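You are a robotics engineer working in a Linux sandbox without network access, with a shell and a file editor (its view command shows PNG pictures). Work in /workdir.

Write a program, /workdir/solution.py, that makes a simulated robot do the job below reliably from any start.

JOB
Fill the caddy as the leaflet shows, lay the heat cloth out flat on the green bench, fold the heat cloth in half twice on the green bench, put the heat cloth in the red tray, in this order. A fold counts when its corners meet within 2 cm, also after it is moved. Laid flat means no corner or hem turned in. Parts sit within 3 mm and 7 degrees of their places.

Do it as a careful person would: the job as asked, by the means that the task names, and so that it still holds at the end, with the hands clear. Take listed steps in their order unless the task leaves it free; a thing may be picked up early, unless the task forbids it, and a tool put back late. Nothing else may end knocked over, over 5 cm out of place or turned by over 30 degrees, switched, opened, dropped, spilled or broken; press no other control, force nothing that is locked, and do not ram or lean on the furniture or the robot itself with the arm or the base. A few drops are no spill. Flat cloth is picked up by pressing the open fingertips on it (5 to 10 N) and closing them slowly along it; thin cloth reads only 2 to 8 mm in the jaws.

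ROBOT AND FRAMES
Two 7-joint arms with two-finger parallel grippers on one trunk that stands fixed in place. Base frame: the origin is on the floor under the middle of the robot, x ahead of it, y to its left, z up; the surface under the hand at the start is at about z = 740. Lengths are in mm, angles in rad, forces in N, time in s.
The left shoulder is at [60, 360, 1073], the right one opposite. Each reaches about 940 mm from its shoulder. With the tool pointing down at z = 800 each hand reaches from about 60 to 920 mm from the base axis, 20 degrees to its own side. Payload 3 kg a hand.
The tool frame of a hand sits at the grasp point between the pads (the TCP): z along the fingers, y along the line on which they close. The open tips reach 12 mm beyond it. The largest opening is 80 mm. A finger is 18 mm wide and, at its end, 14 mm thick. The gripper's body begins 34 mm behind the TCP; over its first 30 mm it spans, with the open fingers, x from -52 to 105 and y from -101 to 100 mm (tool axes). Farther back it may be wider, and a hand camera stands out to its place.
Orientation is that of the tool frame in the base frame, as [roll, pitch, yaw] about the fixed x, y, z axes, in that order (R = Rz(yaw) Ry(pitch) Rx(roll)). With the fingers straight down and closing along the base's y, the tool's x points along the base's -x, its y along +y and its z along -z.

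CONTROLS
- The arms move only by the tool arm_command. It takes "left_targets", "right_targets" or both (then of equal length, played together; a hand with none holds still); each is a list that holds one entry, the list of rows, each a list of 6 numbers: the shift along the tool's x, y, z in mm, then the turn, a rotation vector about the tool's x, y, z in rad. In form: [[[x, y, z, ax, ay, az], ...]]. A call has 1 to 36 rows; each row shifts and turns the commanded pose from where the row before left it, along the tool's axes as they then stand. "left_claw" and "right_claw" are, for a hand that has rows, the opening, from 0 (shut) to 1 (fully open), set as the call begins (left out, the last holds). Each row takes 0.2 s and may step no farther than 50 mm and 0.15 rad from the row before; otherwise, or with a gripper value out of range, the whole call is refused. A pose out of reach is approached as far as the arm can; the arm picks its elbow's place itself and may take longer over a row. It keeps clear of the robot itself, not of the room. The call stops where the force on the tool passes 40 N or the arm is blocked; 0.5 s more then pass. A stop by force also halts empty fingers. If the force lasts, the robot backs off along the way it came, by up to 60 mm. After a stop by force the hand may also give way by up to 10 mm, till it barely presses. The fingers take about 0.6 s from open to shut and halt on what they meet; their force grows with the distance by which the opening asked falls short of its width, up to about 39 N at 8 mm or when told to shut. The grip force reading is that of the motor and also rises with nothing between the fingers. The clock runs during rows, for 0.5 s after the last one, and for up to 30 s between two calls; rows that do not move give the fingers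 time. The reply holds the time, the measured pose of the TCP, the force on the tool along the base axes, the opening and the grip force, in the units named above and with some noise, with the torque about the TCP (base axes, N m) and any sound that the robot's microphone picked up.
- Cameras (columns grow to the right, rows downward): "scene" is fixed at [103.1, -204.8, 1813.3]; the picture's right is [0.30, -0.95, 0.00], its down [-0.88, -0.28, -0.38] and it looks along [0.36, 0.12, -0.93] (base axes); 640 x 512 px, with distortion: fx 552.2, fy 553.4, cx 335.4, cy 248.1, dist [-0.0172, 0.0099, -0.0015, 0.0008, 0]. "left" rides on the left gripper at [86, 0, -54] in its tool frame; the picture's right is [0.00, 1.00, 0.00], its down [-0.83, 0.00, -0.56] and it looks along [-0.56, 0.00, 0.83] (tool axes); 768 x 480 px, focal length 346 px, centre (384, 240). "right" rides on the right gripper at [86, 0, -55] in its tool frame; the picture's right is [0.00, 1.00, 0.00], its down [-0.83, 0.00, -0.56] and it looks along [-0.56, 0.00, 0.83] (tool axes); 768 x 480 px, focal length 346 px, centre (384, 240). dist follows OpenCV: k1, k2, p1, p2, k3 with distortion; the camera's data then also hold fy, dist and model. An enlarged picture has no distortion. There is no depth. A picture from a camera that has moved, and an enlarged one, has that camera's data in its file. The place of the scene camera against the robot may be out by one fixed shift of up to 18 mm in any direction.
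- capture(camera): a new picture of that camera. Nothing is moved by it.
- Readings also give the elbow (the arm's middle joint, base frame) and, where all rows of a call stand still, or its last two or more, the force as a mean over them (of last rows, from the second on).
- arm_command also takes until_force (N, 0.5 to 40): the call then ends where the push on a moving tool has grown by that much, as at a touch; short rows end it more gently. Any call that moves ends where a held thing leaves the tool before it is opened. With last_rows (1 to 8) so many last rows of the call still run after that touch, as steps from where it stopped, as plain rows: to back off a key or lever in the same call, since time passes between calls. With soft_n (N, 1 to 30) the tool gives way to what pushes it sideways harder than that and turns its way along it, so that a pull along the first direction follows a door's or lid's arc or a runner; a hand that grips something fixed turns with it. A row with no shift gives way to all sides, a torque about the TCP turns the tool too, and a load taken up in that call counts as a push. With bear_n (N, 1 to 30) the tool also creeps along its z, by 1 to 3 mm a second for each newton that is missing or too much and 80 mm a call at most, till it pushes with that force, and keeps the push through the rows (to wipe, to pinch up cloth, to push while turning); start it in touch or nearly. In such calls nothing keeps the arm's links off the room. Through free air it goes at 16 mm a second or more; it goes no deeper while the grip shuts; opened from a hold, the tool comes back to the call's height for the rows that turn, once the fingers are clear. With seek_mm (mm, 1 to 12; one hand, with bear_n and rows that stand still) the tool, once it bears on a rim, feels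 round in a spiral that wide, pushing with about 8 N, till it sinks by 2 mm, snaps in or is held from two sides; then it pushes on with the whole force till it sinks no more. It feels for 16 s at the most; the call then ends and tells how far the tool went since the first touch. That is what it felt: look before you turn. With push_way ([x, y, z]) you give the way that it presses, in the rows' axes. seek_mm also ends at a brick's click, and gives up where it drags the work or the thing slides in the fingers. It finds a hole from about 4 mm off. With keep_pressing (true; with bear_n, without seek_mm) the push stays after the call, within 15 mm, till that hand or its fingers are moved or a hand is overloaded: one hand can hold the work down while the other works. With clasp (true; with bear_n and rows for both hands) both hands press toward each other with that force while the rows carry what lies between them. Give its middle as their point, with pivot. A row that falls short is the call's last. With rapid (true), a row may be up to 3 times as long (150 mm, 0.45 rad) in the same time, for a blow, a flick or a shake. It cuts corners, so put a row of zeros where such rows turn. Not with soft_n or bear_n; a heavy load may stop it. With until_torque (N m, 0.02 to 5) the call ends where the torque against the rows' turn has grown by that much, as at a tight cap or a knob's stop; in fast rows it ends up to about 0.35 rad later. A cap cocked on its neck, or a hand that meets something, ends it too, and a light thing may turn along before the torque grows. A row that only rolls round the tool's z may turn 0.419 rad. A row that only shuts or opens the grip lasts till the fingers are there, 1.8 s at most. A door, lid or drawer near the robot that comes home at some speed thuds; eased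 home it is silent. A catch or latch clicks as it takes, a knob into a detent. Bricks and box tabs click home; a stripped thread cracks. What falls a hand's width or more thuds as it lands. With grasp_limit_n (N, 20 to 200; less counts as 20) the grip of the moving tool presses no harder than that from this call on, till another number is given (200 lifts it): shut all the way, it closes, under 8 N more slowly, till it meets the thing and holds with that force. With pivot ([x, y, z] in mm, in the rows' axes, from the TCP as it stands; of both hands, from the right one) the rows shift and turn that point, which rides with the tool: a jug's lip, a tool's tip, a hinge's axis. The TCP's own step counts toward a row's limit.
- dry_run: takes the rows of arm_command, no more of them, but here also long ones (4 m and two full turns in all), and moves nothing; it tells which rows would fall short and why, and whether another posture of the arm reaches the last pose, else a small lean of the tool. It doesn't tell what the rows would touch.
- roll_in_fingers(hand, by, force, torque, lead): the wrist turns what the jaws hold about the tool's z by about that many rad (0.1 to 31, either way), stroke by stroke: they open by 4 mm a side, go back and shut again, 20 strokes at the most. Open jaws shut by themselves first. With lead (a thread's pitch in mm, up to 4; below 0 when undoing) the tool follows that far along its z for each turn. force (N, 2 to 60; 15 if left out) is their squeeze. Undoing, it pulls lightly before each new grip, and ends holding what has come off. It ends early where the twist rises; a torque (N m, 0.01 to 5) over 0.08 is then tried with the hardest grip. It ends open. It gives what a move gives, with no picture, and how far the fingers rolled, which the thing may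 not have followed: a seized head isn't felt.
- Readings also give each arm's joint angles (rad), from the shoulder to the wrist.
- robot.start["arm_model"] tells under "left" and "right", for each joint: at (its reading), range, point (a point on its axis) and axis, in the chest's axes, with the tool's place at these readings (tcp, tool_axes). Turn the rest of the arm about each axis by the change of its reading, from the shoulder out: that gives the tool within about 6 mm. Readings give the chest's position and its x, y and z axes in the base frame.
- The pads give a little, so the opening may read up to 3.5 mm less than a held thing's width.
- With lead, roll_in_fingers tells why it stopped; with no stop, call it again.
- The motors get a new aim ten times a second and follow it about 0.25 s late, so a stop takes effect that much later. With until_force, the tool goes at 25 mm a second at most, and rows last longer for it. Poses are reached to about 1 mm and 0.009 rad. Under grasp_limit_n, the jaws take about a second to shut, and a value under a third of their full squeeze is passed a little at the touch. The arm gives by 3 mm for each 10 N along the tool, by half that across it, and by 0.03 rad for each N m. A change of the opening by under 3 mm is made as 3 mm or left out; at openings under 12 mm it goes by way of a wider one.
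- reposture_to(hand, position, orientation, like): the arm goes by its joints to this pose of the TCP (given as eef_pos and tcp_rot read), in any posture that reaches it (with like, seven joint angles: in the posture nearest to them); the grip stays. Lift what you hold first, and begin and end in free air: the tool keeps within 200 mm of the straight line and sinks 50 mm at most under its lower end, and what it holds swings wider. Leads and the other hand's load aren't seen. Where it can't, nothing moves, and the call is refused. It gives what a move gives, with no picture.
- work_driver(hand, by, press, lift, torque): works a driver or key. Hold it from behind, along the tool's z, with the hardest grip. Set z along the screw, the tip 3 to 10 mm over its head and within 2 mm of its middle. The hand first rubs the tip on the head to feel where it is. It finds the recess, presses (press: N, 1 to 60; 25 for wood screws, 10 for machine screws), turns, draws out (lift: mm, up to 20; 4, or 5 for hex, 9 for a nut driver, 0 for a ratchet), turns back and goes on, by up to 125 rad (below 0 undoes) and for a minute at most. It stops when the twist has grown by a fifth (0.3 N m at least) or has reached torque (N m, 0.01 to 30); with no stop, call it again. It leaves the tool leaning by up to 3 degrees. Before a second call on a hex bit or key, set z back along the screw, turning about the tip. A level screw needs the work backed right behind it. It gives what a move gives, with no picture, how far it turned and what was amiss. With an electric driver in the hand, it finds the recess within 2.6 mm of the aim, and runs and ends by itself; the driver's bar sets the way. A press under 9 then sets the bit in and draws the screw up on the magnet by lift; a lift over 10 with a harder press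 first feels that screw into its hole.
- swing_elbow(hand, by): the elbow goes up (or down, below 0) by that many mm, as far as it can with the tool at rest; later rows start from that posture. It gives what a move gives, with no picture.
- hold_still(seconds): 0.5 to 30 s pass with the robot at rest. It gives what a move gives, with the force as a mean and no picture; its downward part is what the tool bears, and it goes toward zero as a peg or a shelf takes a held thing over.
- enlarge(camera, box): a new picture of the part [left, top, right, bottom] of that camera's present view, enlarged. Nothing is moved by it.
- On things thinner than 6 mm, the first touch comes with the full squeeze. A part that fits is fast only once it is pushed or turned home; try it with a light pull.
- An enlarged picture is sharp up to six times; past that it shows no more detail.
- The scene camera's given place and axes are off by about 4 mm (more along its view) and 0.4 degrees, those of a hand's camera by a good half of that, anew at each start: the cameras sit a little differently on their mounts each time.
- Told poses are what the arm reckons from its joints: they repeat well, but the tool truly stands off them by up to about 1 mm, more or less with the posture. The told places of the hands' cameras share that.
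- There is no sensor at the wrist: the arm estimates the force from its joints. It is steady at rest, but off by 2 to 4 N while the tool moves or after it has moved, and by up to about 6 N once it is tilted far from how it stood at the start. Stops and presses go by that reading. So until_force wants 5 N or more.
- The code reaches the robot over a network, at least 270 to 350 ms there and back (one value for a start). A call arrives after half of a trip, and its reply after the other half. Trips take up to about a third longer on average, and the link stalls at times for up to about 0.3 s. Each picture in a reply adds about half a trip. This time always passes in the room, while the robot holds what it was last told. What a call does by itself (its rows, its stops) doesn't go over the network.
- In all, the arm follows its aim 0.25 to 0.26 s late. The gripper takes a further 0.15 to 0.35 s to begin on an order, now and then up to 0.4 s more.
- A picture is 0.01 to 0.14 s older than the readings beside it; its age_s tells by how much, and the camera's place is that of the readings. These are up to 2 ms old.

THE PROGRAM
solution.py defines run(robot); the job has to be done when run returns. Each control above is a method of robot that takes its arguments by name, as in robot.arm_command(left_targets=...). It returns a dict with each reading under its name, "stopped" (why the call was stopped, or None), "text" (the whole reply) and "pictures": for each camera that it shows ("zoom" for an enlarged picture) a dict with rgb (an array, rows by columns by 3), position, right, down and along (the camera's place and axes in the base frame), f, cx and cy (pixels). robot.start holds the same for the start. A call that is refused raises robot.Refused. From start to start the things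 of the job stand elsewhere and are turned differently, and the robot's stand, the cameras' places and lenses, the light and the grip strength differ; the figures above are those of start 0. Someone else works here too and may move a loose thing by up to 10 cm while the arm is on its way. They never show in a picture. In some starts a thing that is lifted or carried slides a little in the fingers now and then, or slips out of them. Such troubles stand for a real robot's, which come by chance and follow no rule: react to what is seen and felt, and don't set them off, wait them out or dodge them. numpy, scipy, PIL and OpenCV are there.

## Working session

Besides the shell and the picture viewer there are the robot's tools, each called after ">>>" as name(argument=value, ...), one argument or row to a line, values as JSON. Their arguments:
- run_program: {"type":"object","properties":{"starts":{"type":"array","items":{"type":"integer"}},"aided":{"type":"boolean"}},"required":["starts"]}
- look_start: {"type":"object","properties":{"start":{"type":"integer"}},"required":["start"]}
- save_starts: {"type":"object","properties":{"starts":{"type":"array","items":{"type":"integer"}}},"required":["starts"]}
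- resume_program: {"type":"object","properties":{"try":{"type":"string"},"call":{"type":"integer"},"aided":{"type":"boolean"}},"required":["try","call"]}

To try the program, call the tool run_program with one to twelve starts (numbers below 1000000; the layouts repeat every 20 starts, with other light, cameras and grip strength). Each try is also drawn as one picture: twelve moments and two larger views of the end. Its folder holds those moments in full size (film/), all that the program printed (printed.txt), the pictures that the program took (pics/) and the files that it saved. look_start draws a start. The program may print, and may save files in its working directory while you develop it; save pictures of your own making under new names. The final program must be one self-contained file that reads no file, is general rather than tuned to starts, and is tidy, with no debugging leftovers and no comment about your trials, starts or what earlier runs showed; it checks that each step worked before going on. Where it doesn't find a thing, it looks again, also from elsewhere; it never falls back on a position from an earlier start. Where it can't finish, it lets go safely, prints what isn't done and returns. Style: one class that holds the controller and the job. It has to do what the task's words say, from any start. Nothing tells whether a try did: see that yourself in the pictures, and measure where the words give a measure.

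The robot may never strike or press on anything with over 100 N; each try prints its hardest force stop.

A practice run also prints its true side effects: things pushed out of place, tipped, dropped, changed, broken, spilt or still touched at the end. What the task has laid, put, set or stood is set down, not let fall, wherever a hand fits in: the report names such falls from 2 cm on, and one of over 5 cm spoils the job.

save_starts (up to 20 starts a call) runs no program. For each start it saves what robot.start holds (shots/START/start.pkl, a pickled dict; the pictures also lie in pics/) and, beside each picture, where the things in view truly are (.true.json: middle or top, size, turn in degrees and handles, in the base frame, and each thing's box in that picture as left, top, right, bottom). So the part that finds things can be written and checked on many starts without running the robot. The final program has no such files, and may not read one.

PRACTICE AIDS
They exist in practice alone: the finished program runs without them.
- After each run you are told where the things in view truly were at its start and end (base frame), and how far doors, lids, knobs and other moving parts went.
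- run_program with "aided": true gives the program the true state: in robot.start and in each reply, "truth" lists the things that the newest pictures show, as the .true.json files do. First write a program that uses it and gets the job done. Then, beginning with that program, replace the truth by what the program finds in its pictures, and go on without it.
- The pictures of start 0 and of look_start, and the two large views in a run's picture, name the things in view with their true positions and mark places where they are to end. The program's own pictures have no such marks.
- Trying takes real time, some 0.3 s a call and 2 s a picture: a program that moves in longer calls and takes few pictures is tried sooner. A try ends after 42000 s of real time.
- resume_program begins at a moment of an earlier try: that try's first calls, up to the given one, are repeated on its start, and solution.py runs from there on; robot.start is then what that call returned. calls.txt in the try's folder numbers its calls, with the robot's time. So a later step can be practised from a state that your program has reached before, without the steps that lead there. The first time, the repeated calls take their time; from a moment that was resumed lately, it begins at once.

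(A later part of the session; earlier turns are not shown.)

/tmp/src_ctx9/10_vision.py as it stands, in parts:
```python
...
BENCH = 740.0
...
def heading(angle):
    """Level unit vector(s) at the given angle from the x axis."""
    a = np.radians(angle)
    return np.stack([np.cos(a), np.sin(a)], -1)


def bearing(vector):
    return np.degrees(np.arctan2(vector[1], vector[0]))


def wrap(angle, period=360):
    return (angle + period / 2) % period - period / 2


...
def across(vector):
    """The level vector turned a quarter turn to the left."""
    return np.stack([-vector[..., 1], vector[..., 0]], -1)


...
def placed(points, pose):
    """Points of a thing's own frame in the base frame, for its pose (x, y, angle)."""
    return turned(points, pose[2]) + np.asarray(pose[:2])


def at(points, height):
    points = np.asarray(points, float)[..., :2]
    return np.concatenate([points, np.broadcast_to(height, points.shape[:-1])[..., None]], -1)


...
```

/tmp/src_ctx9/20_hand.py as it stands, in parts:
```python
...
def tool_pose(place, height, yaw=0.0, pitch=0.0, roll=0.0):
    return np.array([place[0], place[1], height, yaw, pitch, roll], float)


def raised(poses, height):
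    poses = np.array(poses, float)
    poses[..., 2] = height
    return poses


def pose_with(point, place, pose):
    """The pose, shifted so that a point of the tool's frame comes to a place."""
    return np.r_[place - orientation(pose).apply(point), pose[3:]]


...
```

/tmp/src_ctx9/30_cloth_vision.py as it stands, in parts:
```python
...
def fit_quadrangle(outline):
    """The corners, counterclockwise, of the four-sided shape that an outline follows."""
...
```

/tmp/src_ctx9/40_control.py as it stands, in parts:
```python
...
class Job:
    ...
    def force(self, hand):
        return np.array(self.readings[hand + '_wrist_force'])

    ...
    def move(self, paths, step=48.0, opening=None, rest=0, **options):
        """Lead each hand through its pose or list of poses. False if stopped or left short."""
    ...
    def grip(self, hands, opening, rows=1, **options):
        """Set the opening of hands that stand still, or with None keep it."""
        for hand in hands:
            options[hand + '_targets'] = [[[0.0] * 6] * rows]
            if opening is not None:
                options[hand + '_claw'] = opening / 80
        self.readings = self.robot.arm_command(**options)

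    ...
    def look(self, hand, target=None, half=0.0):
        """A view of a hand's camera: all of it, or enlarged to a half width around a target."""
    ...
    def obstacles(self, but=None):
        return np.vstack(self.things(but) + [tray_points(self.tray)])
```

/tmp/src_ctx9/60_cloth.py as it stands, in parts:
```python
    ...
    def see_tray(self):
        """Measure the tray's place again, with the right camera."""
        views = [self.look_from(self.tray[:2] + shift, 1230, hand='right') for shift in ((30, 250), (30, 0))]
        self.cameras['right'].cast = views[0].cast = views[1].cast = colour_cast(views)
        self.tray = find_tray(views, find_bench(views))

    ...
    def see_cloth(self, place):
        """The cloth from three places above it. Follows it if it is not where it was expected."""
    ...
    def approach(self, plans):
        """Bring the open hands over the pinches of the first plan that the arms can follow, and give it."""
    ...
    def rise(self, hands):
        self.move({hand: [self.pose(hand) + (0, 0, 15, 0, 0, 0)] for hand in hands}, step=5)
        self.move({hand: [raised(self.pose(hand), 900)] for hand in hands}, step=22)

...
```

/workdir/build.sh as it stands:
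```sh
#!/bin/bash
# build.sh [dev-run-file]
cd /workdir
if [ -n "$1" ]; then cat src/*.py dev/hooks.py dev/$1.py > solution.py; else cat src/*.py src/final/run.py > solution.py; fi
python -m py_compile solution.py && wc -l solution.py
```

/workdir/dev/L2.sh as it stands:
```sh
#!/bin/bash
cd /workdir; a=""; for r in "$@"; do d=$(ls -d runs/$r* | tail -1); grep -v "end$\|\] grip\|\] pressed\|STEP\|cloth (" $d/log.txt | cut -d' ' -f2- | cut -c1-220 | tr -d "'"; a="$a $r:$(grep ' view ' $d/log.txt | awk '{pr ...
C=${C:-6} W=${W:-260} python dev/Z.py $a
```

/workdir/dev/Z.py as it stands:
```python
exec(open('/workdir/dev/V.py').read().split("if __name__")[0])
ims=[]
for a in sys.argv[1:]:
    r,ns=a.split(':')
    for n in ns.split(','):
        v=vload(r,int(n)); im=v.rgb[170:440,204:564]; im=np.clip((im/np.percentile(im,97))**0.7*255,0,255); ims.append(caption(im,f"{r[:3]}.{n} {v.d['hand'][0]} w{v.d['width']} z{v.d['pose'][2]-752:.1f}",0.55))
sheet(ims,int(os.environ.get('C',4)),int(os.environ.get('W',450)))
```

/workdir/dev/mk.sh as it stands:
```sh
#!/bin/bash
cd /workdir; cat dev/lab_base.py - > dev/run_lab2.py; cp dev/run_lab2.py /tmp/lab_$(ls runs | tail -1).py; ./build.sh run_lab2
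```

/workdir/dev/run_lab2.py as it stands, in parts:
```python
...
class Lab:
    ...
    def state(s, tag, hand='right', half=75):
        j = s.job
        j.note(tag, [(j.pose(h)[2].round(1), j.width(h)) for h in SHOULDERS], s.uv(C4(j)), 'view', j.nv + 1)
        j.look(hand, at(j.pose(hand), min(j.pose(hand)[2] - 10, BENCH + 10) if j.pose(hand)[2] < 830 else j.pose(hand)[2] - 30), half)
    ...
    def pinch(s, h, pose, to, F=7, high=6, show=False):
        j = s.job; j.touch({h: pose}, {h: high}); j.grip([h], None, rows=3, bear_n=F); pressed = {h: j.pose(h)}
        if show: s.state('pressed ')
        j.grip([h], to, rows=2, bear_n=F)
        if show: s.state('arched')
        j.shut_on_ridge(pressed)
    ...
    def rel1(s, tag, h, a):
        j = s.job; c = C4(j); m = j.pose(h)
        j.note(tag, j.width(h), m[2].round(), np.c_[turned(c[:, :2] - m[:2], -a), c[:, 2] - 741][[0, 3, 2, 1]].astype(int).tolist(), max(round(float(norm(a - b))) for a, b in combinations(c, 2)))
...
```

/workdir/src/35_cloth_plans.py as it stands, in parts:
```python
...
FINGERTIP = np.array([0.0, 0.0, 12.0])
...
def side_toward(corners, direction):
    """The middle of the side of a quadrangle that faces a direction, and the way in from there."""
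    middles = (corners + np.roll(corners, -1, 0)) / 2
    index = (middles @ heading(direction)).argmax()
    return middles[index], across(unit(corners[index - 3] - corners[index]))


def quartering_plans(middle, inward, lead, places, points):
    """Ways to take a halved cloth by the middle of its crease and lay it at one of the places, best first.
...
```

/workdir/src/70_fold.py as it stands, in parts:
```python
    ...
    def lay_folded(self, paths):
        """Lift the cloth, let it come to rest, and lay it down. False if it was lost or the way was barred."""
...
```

View /workdir/v/m.png

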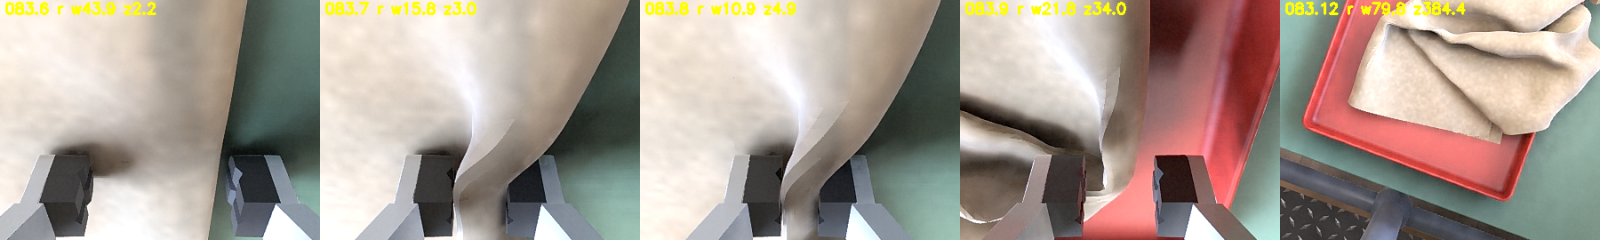

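```bash
cd /workdir
dev/mk.sh <<E
def exp(job, L):
    R = 'right'; job.see_tray()
    cloth = job.see_cloth(L.mid + L.v * 82)
    middle, inward = side_toward(fit_quadrangle(cloth.outline), bearing(L.v)); lead = bearing(across(inward) * np.sign(across(inward) @ -L.u))
    place = np.array([490., -70, lead])
    plan = job.approach([p for p in quartering_plans(middle, inward, lead, [place], job.obstacles()) if R in p.poses])
    job.pinch(plan.poses, {R: 10}); job.lay_folded({R: plan.path[:-1]})
    def stand(end, A):
        job.move({R: [end + np.r_[heading(A) * -3, -4, 0, 0, 0], end + np.r_[heading(A) * -9, -5, 0, 0, 0]]}, step=3, rest=3); L.rel1('bent', R, A)
        job.grip([R], 16, rows=2); job.move({R: job.pose(R) + (0, 0, 40, 0, 0, 0)}, step=5, rest=8); L.rel1('let go', R, A)
        job.note('fin view', job.nv + 1); job.look(R, at(end, BENCH + 10), 70)
    def regrip(place, yaw):
        A = place[2]; s = np.sign(across(heading(yaw)) @ -heading(A))
        pose = pose_with(FINGERTIP, at(placed((101, -3), place), BENCH + 4), tool_pose(place, 0, yaw, 0, 2.5 * s))
        job.move({R: pose + (0, 0, 40, 0, 0, 0)}, step=10, opening=46, rest=2)
        job.move({R: pose}, step=5, rest=2); L.state('down %s' % job.force(R))
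        w = 46
        for o in (34, 22, 12):
            pose = pose - np.r_[heading(A) * (w - o) / 2, 0, 0, 0, 0]; w = o
            job.move({R: pose}, step=3, opening=o, rest=1)
        job.move({R: pose + np.r_[-heading(A) * 3, 3, 0, 0, 0]}, step=3, rest=1); job.grip([R], 0, rows=2); L.state('held')
        job.move({R: [raised(pose, 850) - np.r_[heading(A) * 10, 0, 0, 0, 0], raised(pose, 1010) - np.r_[heading(A) * 150, 0, 0, 0, 0]]}, step=15, rest=3); L.rel1('up', R, A)
    def lay(place, yaw, floor=0):
        P = lambda ahead, rise: tool_pose(placed((88 + ahead, 0), place), BENCH + floor + rise + 12, yaw)
        job.move({R: [P(-290, 260), P(-290, 232)]}, step=22, rest=4); L.rel1('hang', R, place[2])
        job.move({R: [P(-112, 150), P(-52, 82)]}, step=35)
        job.move({R: [P(-10, 27), P(0, 10)]}, step=18); L.rel1('laid', R, place[2])
        return P(0, 10)
    yaw = plan.path[-2][3]
    stand(plan.path[-2], lead); regrip(place, yaw)
    end = lay(place, yaw); stand(end, lead); regrip(place, yaw)
    t = np.r_[job.tray[:2], job.tray[2] + 135]
    end = lay(t, yaw + wrap(t[2] - lead), 4)
    job.grip([R], 20, rows=2); job.move({R: end + (0, 0, 25, 0, 0, 0)}, step=5); L.rel1('let go', R, t[2])
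    job.rise([R]); job.see_cloth(job.tray[:2]); job.note('top view', job.nv)
E
```

```text
2111 solution.py
```

>>> resume_program(
  try="062_start116",
  call=239,
  aided=true,
)

```text
start 116: the program ran to its end; ended at 686 s after 91 calls; force stops 1, the hardest at 75 N; side effects: kit tray was pushed out of place; picture: runs/084_start116/film.png
truly, at the start (base frame, mm): wooden caddy middle [519.0, 327.0, 757.0], turned -82.0 degrees; green stringer tube middle [617.0, 415.0, 797.0], turned -101.0 degrees; red stringer tube middle [622.0, 293.0, 797.0], turned -71.0 degrees; blue stringer tube middle [617.0, 201.0, 797.0], turned -62.0 degrees; black stringer tube middle [615.0, 124.0, 797.0], turned -69.0 degrees; short candle middle [412.0, 466.0, 779.0], turned -113.0 degrees; short candle middle [356.0, 261.0, 779.0], turned -127.0 degrees; candle block middle [559.0, 172.0, 765.0], turned -37.0 degrees; glue bottle middle [445.0, 543.0, 784.0], turned 109.0 degrees; heat cloth middle [537.0, -24.0, 759.0], its own corners [[526.0, 71.0, 747.0], [455.0, -52.0, 741.0], [499.0, -168.0, 741.0], [672.0, 14.0, 741.0]], 30% lying open; green bench top [670.0, -7.0, 740.0], turned 90.0 degrees; kit tray top [540.0, -385.0, 744.0], turned -90.0 degrees; leaflet middle [829.0, 302.0, 873.0], turned -99.0 degrees; red tray middle [540.0, -385.0, 755.0], turned -90.0 degrees
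truly, at the end (base frame, mm): wooden caddy middle [519.0, 328.0, 757.0], turned -83.0 degrees; green stringer tube middle [556.0, 269.0, 805.0], turned -104.0 degrees; red stringer tube middle [539.0, 394.0, 805.0], turned -71.0 degrees; blue stringer tube middle [550.0, 311.0, 805.0], turned -63.0 degrees; black stringer tube middle [545.0, 352.0, 805.0], turned -62.0 degrees; short candle middle [490.0, 343.0, 787.0], turned -150.0 degrees; short candle middle [484.0, 384.0, 787.0], turned -128.0 degrees; candle block middle [493.0, 306.0, 773.0], turned -82.0 degrees; glue bottle middle [500.0, 264.0, 792.0], turned 107.0 degrees; heat cloth middle [512.0, -477.0, 759.0], its own corners [[510.0, -580.0, 745.0], [568.0, -542.0, 748.0], [567.0, -544.0, 747.0], [516.0, -569.0, 745.0]], 20% lying open; green bench top [670.0, -7.0, 740.0], turned 90.0 degrees; kit tray top [541.0, -470.0, 744.0], turned -90.0 degrees; red tray middle [541.0, -470.0, 755.0], turned -90.0 degrees
```

```bash
cd /workdir && C=4 W=400 dev/L2.sh 084
```

```text
start [[-173, -4, 1], [-169, 0, 0], [162, -4, 2], [169, 0, 3]]
pinch [(right, (757.9), 4.2, 23.0)]
folding [4.2] ([[0, 0, 52], [11, -19, 58], [14, -7, 53], [5, 3, 54]], [23])
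folding [4.2] ([[0, 0, 18], [11, -20, 25], [13, -8, 19], [6, 5, 20]], [26])
folding [4.2] ([[0, 0, 0], [2, -6, 4], [11, 0, 6], [9, 4, 0]], [13])
folding [4.2] ([[0, 0, 0], [-3, -4, 4], [8, 1, 6], [8, 4, 0]], [14])
bent 4.0 760.0 [[-191, 1, 0], [-194, -8, 0], [-196, -6, 6], [-193, 5, 4]] 15
let go 16.0 798.0 [[-191, 0, 0], [-193, -9, 0], [-195, -6, 6], [-191, 4, 4]] 15
fin view 6
down [-0.1 -0.8  1.2] [((1080.7), 80.0), ((756.1), 46.0)] [[41, 0, 0], [44, 9, 0], [42, -4, 4], [46, 7, 6]] view 7
held [((1080.7), 80.0), ((759.4), 4.0)] [[43, 0, 0], [46, 9, 0], [43, -5, 4], [47, 7, 7]] view 8
up 4.0 1009.0 [[6, 41, 50], [-3, 21, 50], [-11, -9, 58], [-21, -6, 61]] 57
hang 4.0 984.0 [[4, 41, 24], [-3, 20, 24], [-11, -9, 33], [-20, -6, 36]] 55
laid 4.0 763.0 [[-195, 44, 0], [-200, 23, 3], [-195, -9, 3], [-196, -6, 4]] 54
bent 4.0 758.0 [[-190, 50, 0], [-196, 29, 3], [-193, -3, 2], [-193, -1, 4]] 55
let go 16.0 796.0 [[-190, 50, 0], [-195, 28, 3], [-192, -4, 2], [-193, -2, 4]] 55
fin view 9
down [ 0.3 -0.2  1.9] [((1080.7), 80.0), ((756.1), 46.0)] [[40, -45, 0], [45, -24, 3], [43, 7, 4], [43, 9, 2]] view 10
held [((1080.7), 80.0), ((758.6), 5.2)] [[41, -46, 0], [47, -25, 3], [44, 5, 4], [44, 8, 3]] view 11
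up 5.0 1009.0 [[-16, 62, 55], [-16, 42, 54], [-12, 11, 59], [-13, 16, 62]] 51
move ([stopped in row 28 (right hand): the force on the tool passed its limit at 75 N (the readings are from after the stop); the commanded pose is now the measured one], [(right, ([ 685., -609., 1001.,   46.,    1.,
hang 5.0 1001.0 [[-9, 53, 49], [2, 42, 50], [14, 18, 54], [5, 21, 58]] 42
laid 5.2 767.0 [[-140, 94, 4], [-138, 82, 4], [-155, 29, 6], [-155, 26, 7]] 70
let go 20.4 791.0 [[-144, 97, 4], [-140, 85, 4], [-159, 32, 6], [-158, 30, 7]] 69
top view 14
```

View /workdir/v/m.png

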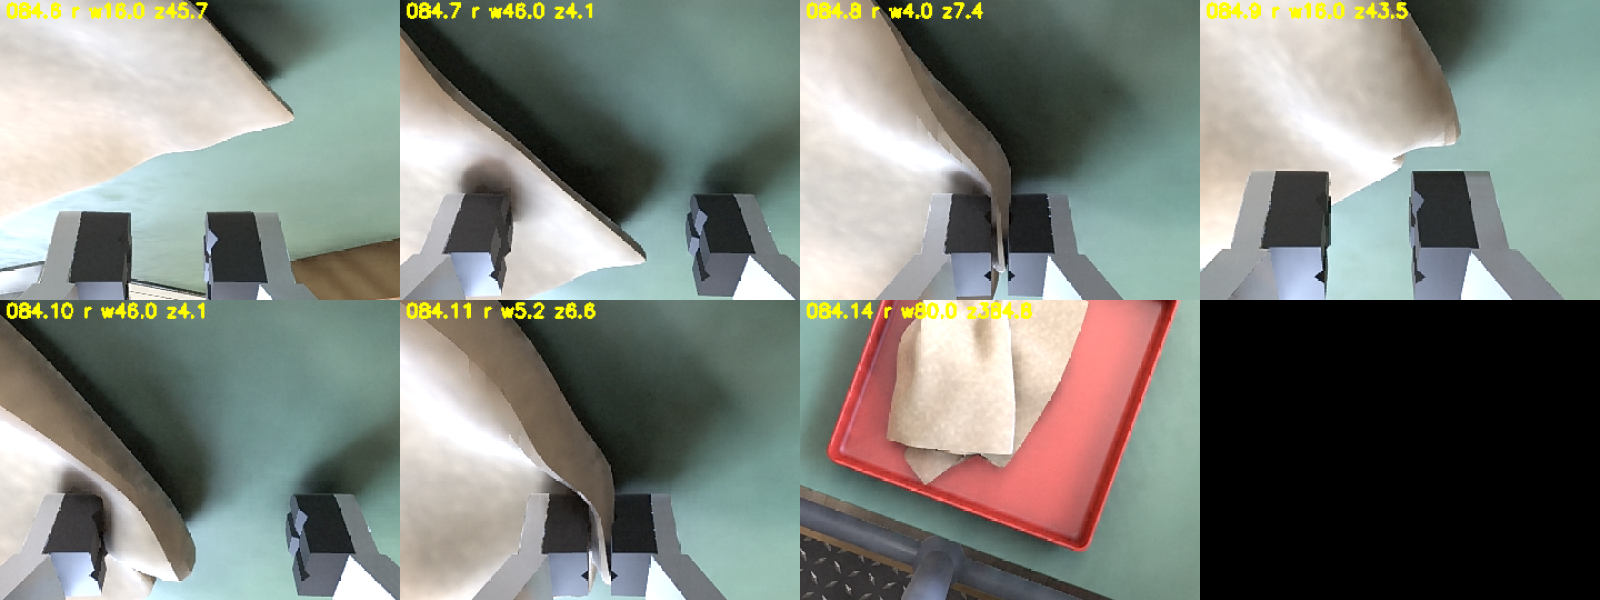

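```bash
cd /workdir
dev/mk.sh <<E
def exp(job, L):
    R = 'right'; job.see_tray()
    cloth = job.see_cloth(L.mid + L.v * 82)
    middle, inward = side_toward(fit_quadrangle(cloth.outline), bearing(L.v)); lead = bearing(across(inward) * np.sign(across(inward) @ -L.u))
    place = np.array([490., -70, lead]); sign = np.sign(across(heading(lead)) @ inward)
    plan = job.approach([p for p in quartering_plans(middle, inward, lead, [place], job.obstacles()) if R in p.poses])
    job.pinch(plan.poses, {R: 10}); job.lay_folded({R: plan.path[:-1]})
    end = plan.path[-2]; A = lead; out = heading(A + 45 * sign); spot = placed((88, 0), place)
    lean = lambda share: np.r_[0, 0, 0, end[3] + 45 * sign * share, end[4] + (plan.poses[R][4] - end[4]) * share, 0]
    Q = lambda ahead, rise, share=1: pose_with(FINGERTIP, at(spot + out * ahead, BENCH + 3.4 + rise), lean(share))
    def stand():
        job.move({R: [Q(0, 8, 0.25), Q(0, 7, 0.5), Q(0, 6, 0.75), Q(0, 5), Q(-3, 4)]}, step=4, rest=3); L.rel1('bent', R, A)
        job.grip([R], 18, rows=2); job.move({R: Q(0, 40)}, step=5, rest=8); L.rel1('let go', R, A)
        job.note('fin view', job.nv + 1); job.look(R, at(spot, BENCH + 10), 70)
    def regrip():
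        job.move({R: Q(7, 40)}, step=10, opening=36, rest=2)
        job.move({R: Q(7, 3.5)}, step=5, rest=2); L.state('down %s' % job.force(R))
        for o, a in ((24, 2), (13, -3)):
            job.move({R: Q(a, 3.5)}, step=3, opening=o, rest=1)
        job.move({R: Q(-5, 5)}, step=3, rest=1); job.grip([R], 0, rows=2); L.state('held')
        back = np.r_[-heading(A), 0, 0, 0, 0]
        job.move({R: [Q(-5, 20, 0.75), Q(-5, 40, 0.5), Q(-5, 70, 0.25) + back * 5, Q(0, 110, 0) + back * 20, Q(0, 265, 0) + back * 150]}, step=15, rest=3); L.rel1('up', R, A)
    def lay():
        job.move({R: plan.path[2:4]}, step=22, rest=4); L.rel1('hang', R, place[2])
        job.move({R: plan.path[4:6]}, step=35)
        job.move({R: plan.path[6:8]}, step=18); L.rel1('laid', R, place[2])
    stand(); regrip(); lay(); stand(); regrip(); lay()
    job.grip([R], 20, rows=2); job.move({R: plan.path[-1]}, step=5); L.rel1('let go', R, A)
    job.rise([R]); job.see_cloth(place[:2]); job.note('top view', job.nv)
E
```

```text
2105 solution.py
```

>>> resume_program(
  try="062_start116",
  call=239,
  aided=true,
)

```text
start 116: the program ran to its end; ended at 687 s after 90 calls; force stops 0; side effects: kit tray was pushed out of place; picture: runs/085_start116/film.png
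truly, at the start (base frame, mm): wooden caddy middle [519.0, 327.0, 757.0], turned -82.0 degrees; green stringer tube middle [617.0, 415.0, 797.0], turned -101.0 degrees; red stringer tube middle [622.0, 293.0, 797.0], turned -71.0 degrees; blue stringer tube middle [617.0, 201.0, 797.0], turned -62.0 degrees; black stringer tube middle [615.0, 124.0, 797.0], turned -69.0 degrees; short candle middle [412.0, 466.0, 779.0], turned -113.0 degrees; short candle middle [356.0, 261.0, 779.0], turned -127.0 degrees; candle block middle [559.0, 172.0, 765.0], turned -37.0 degrees; glue bottle middle [445.0, 543.0, 784.0], turned 109.0 degrees; heat cloth middle [537.0, -24.0, 759.0], its own corners [[526.0, 71.0, 747.0], [455.0, -52.0, 741.0], [499.0, -168.0, 741.0], [672.0, 14.0, 741.0]], 30% lying open; green bench top [670.0, -7.0, 740.0], turned 90.0 degrees; kit tray top [540.0, -385.0, 744.0], turned -90.0 degrees; leaflet middle [829.0, 302.0, 873.0], turned -99.0 degrees; red tray middle [540.0, -385.0, 755.0], turned -90.0 degrees
truly, at the end (base frame, mm): wooden caddy middle [519.0, 328.0, 757.0], turned -83.0 degrees; green stringer tube middle [556.0, 269.0, 805.0], turned -104.0 degrees; red stringer tube middle [539.0, 394.0, 805.0], turned -71.0 degrees; blue stringer tube middle [550.0, 311.0, 805.0], turned -63.0 degrees; black stringer tube middle [545.0, 352.0, 805.0], turned -62.0 degrees; short candle middle [490.0, 343.0, 787.0], turned -150.0 degrees; short candle middle [484.0, 384.0, 787.0], turned -128.0 degrees; candle block middle [493.0, 306.0, 773.0], turned -82.0 degrees; glue bottle middle [500.0, 264.0, 792.0], turned 107.0 degrees; heat cloth middle [493.0, -52.0, 746.0], its own corners [[559.0, -133.0, 741.0], [556.0, -135.0,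 745.0], [571.0, -131.0, 746.0], [575.0, -120.0, 741.0]], 26% lying open; green bench top [670.0, -7.0, 740.0], turned 90.0 degrees; kit tray top [541.0, -470.0, 744.0], turned -90.0 degrees; red tray middle [541.0, -470.0, 755.0], turned -90.0 degrees
```

```bash
cd /workdir && C=4 W=400 dev/L2.sh 085
```

```text
start [[-173, -4, 1], [-169, 0, 0], [162, -4, 2], [169, 0, 3]]
pinch [(right, (757.9), 4.2, 22.9)]
folding [4.2] ([[0, 0, 54], [14, -17, 60], [17, -6, 55], [5, 3, 56]], [23])
folding [4.2] ([[0, 0, 19], [13, -17, 26], [15, -7, 20], [6, 6, 21]], [25])
folding [4.2] ([[0, 0, 0], [4, -5, 4], [12, 1, 6], [9, 4, 0]], [13])
folding [4.2] ([[0, 0, 0], [-1, -4, 4], [9, 2, 6], [9, 4, 0]], [13])
bent 4.2 759.0 [[-193, 12, 0], [-196, 2, 0], [-198, 3, 6], [-195, 14, 4]] 12
let go 18.1 794.0 [[-198, 12, 0], [-201, 2, 0], [-202, 4, 6], [-199, 14, 4]] 13
fin view 6
down [-0.7 -0.6  2.2] [((1079.0), 80.0), ((758.8), 36.1)] [[36, -3, 0], [39, 6, 0], [37, -6, 4], [41, 4, 6]] view 7
held [((1079.0), 80.0), ((759.4), 6.1)] [[37, -3, 0], [41, 6, 0], [38, -7, 4], [42, 4, 6]] view 8
up 5.7 1020.0 [[34, -16, 60], [26, -26, 59], [18, -19, 58], [12, -6, 67]] 26
hang 5.7 987.0 [[30, -16, 27], [23, -25, 26], [14, -18, 25], [7, -5, 34]] 27
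laid 4.2 764.0 [[-183, -15, 0], [-188, -23, 0], [-192, -16, 5], [-184, -3, 4]] 21
bent 4.0 759.0 [[-185, -5, 0], [-191, -14, 0], [-194, -8, 5], [-187, 5, 4]] 21
let go 18.1 794.0 [[-189, -7, 0], [-195, -16, 0], [-198, -10, 5], [-189, 3, 4]] 21
fin view 9
down [ 0.1 -1.3  3.5] [((1079.0), 80.0), ((758.5), 35.9)] [[28, 16, 0], [33, 24, 0], [28, 4, 4], [37, 18, 5]] view 10
held [((1079.0), 80.0), ((759.3), 4.2)] [[29, 16, 0], [35, 24, 0], [31, 4, 4], [39, 17, 5]] view 11
up 4.0 1019.0 [[16, -11, 65], [15, -27, 66], [1, -22, 66], [-4, -10, 74]] 27
hang 4.0 985.0 [[13, -12, 31], [14, -28, 32], [0, -24, 32], [-6, -12, 40]] 27
laid 4.2 764.0 [[-181, -9, 0], [-183, -30, 0], [-188, -19, 5], [-180, -6, 4]] 25
let go 20.2 781.0 [[-183, -10, 0], [-184, -31, 0], [-190, -21, 5], [-182, -7, 4]] 25
top view 14
```

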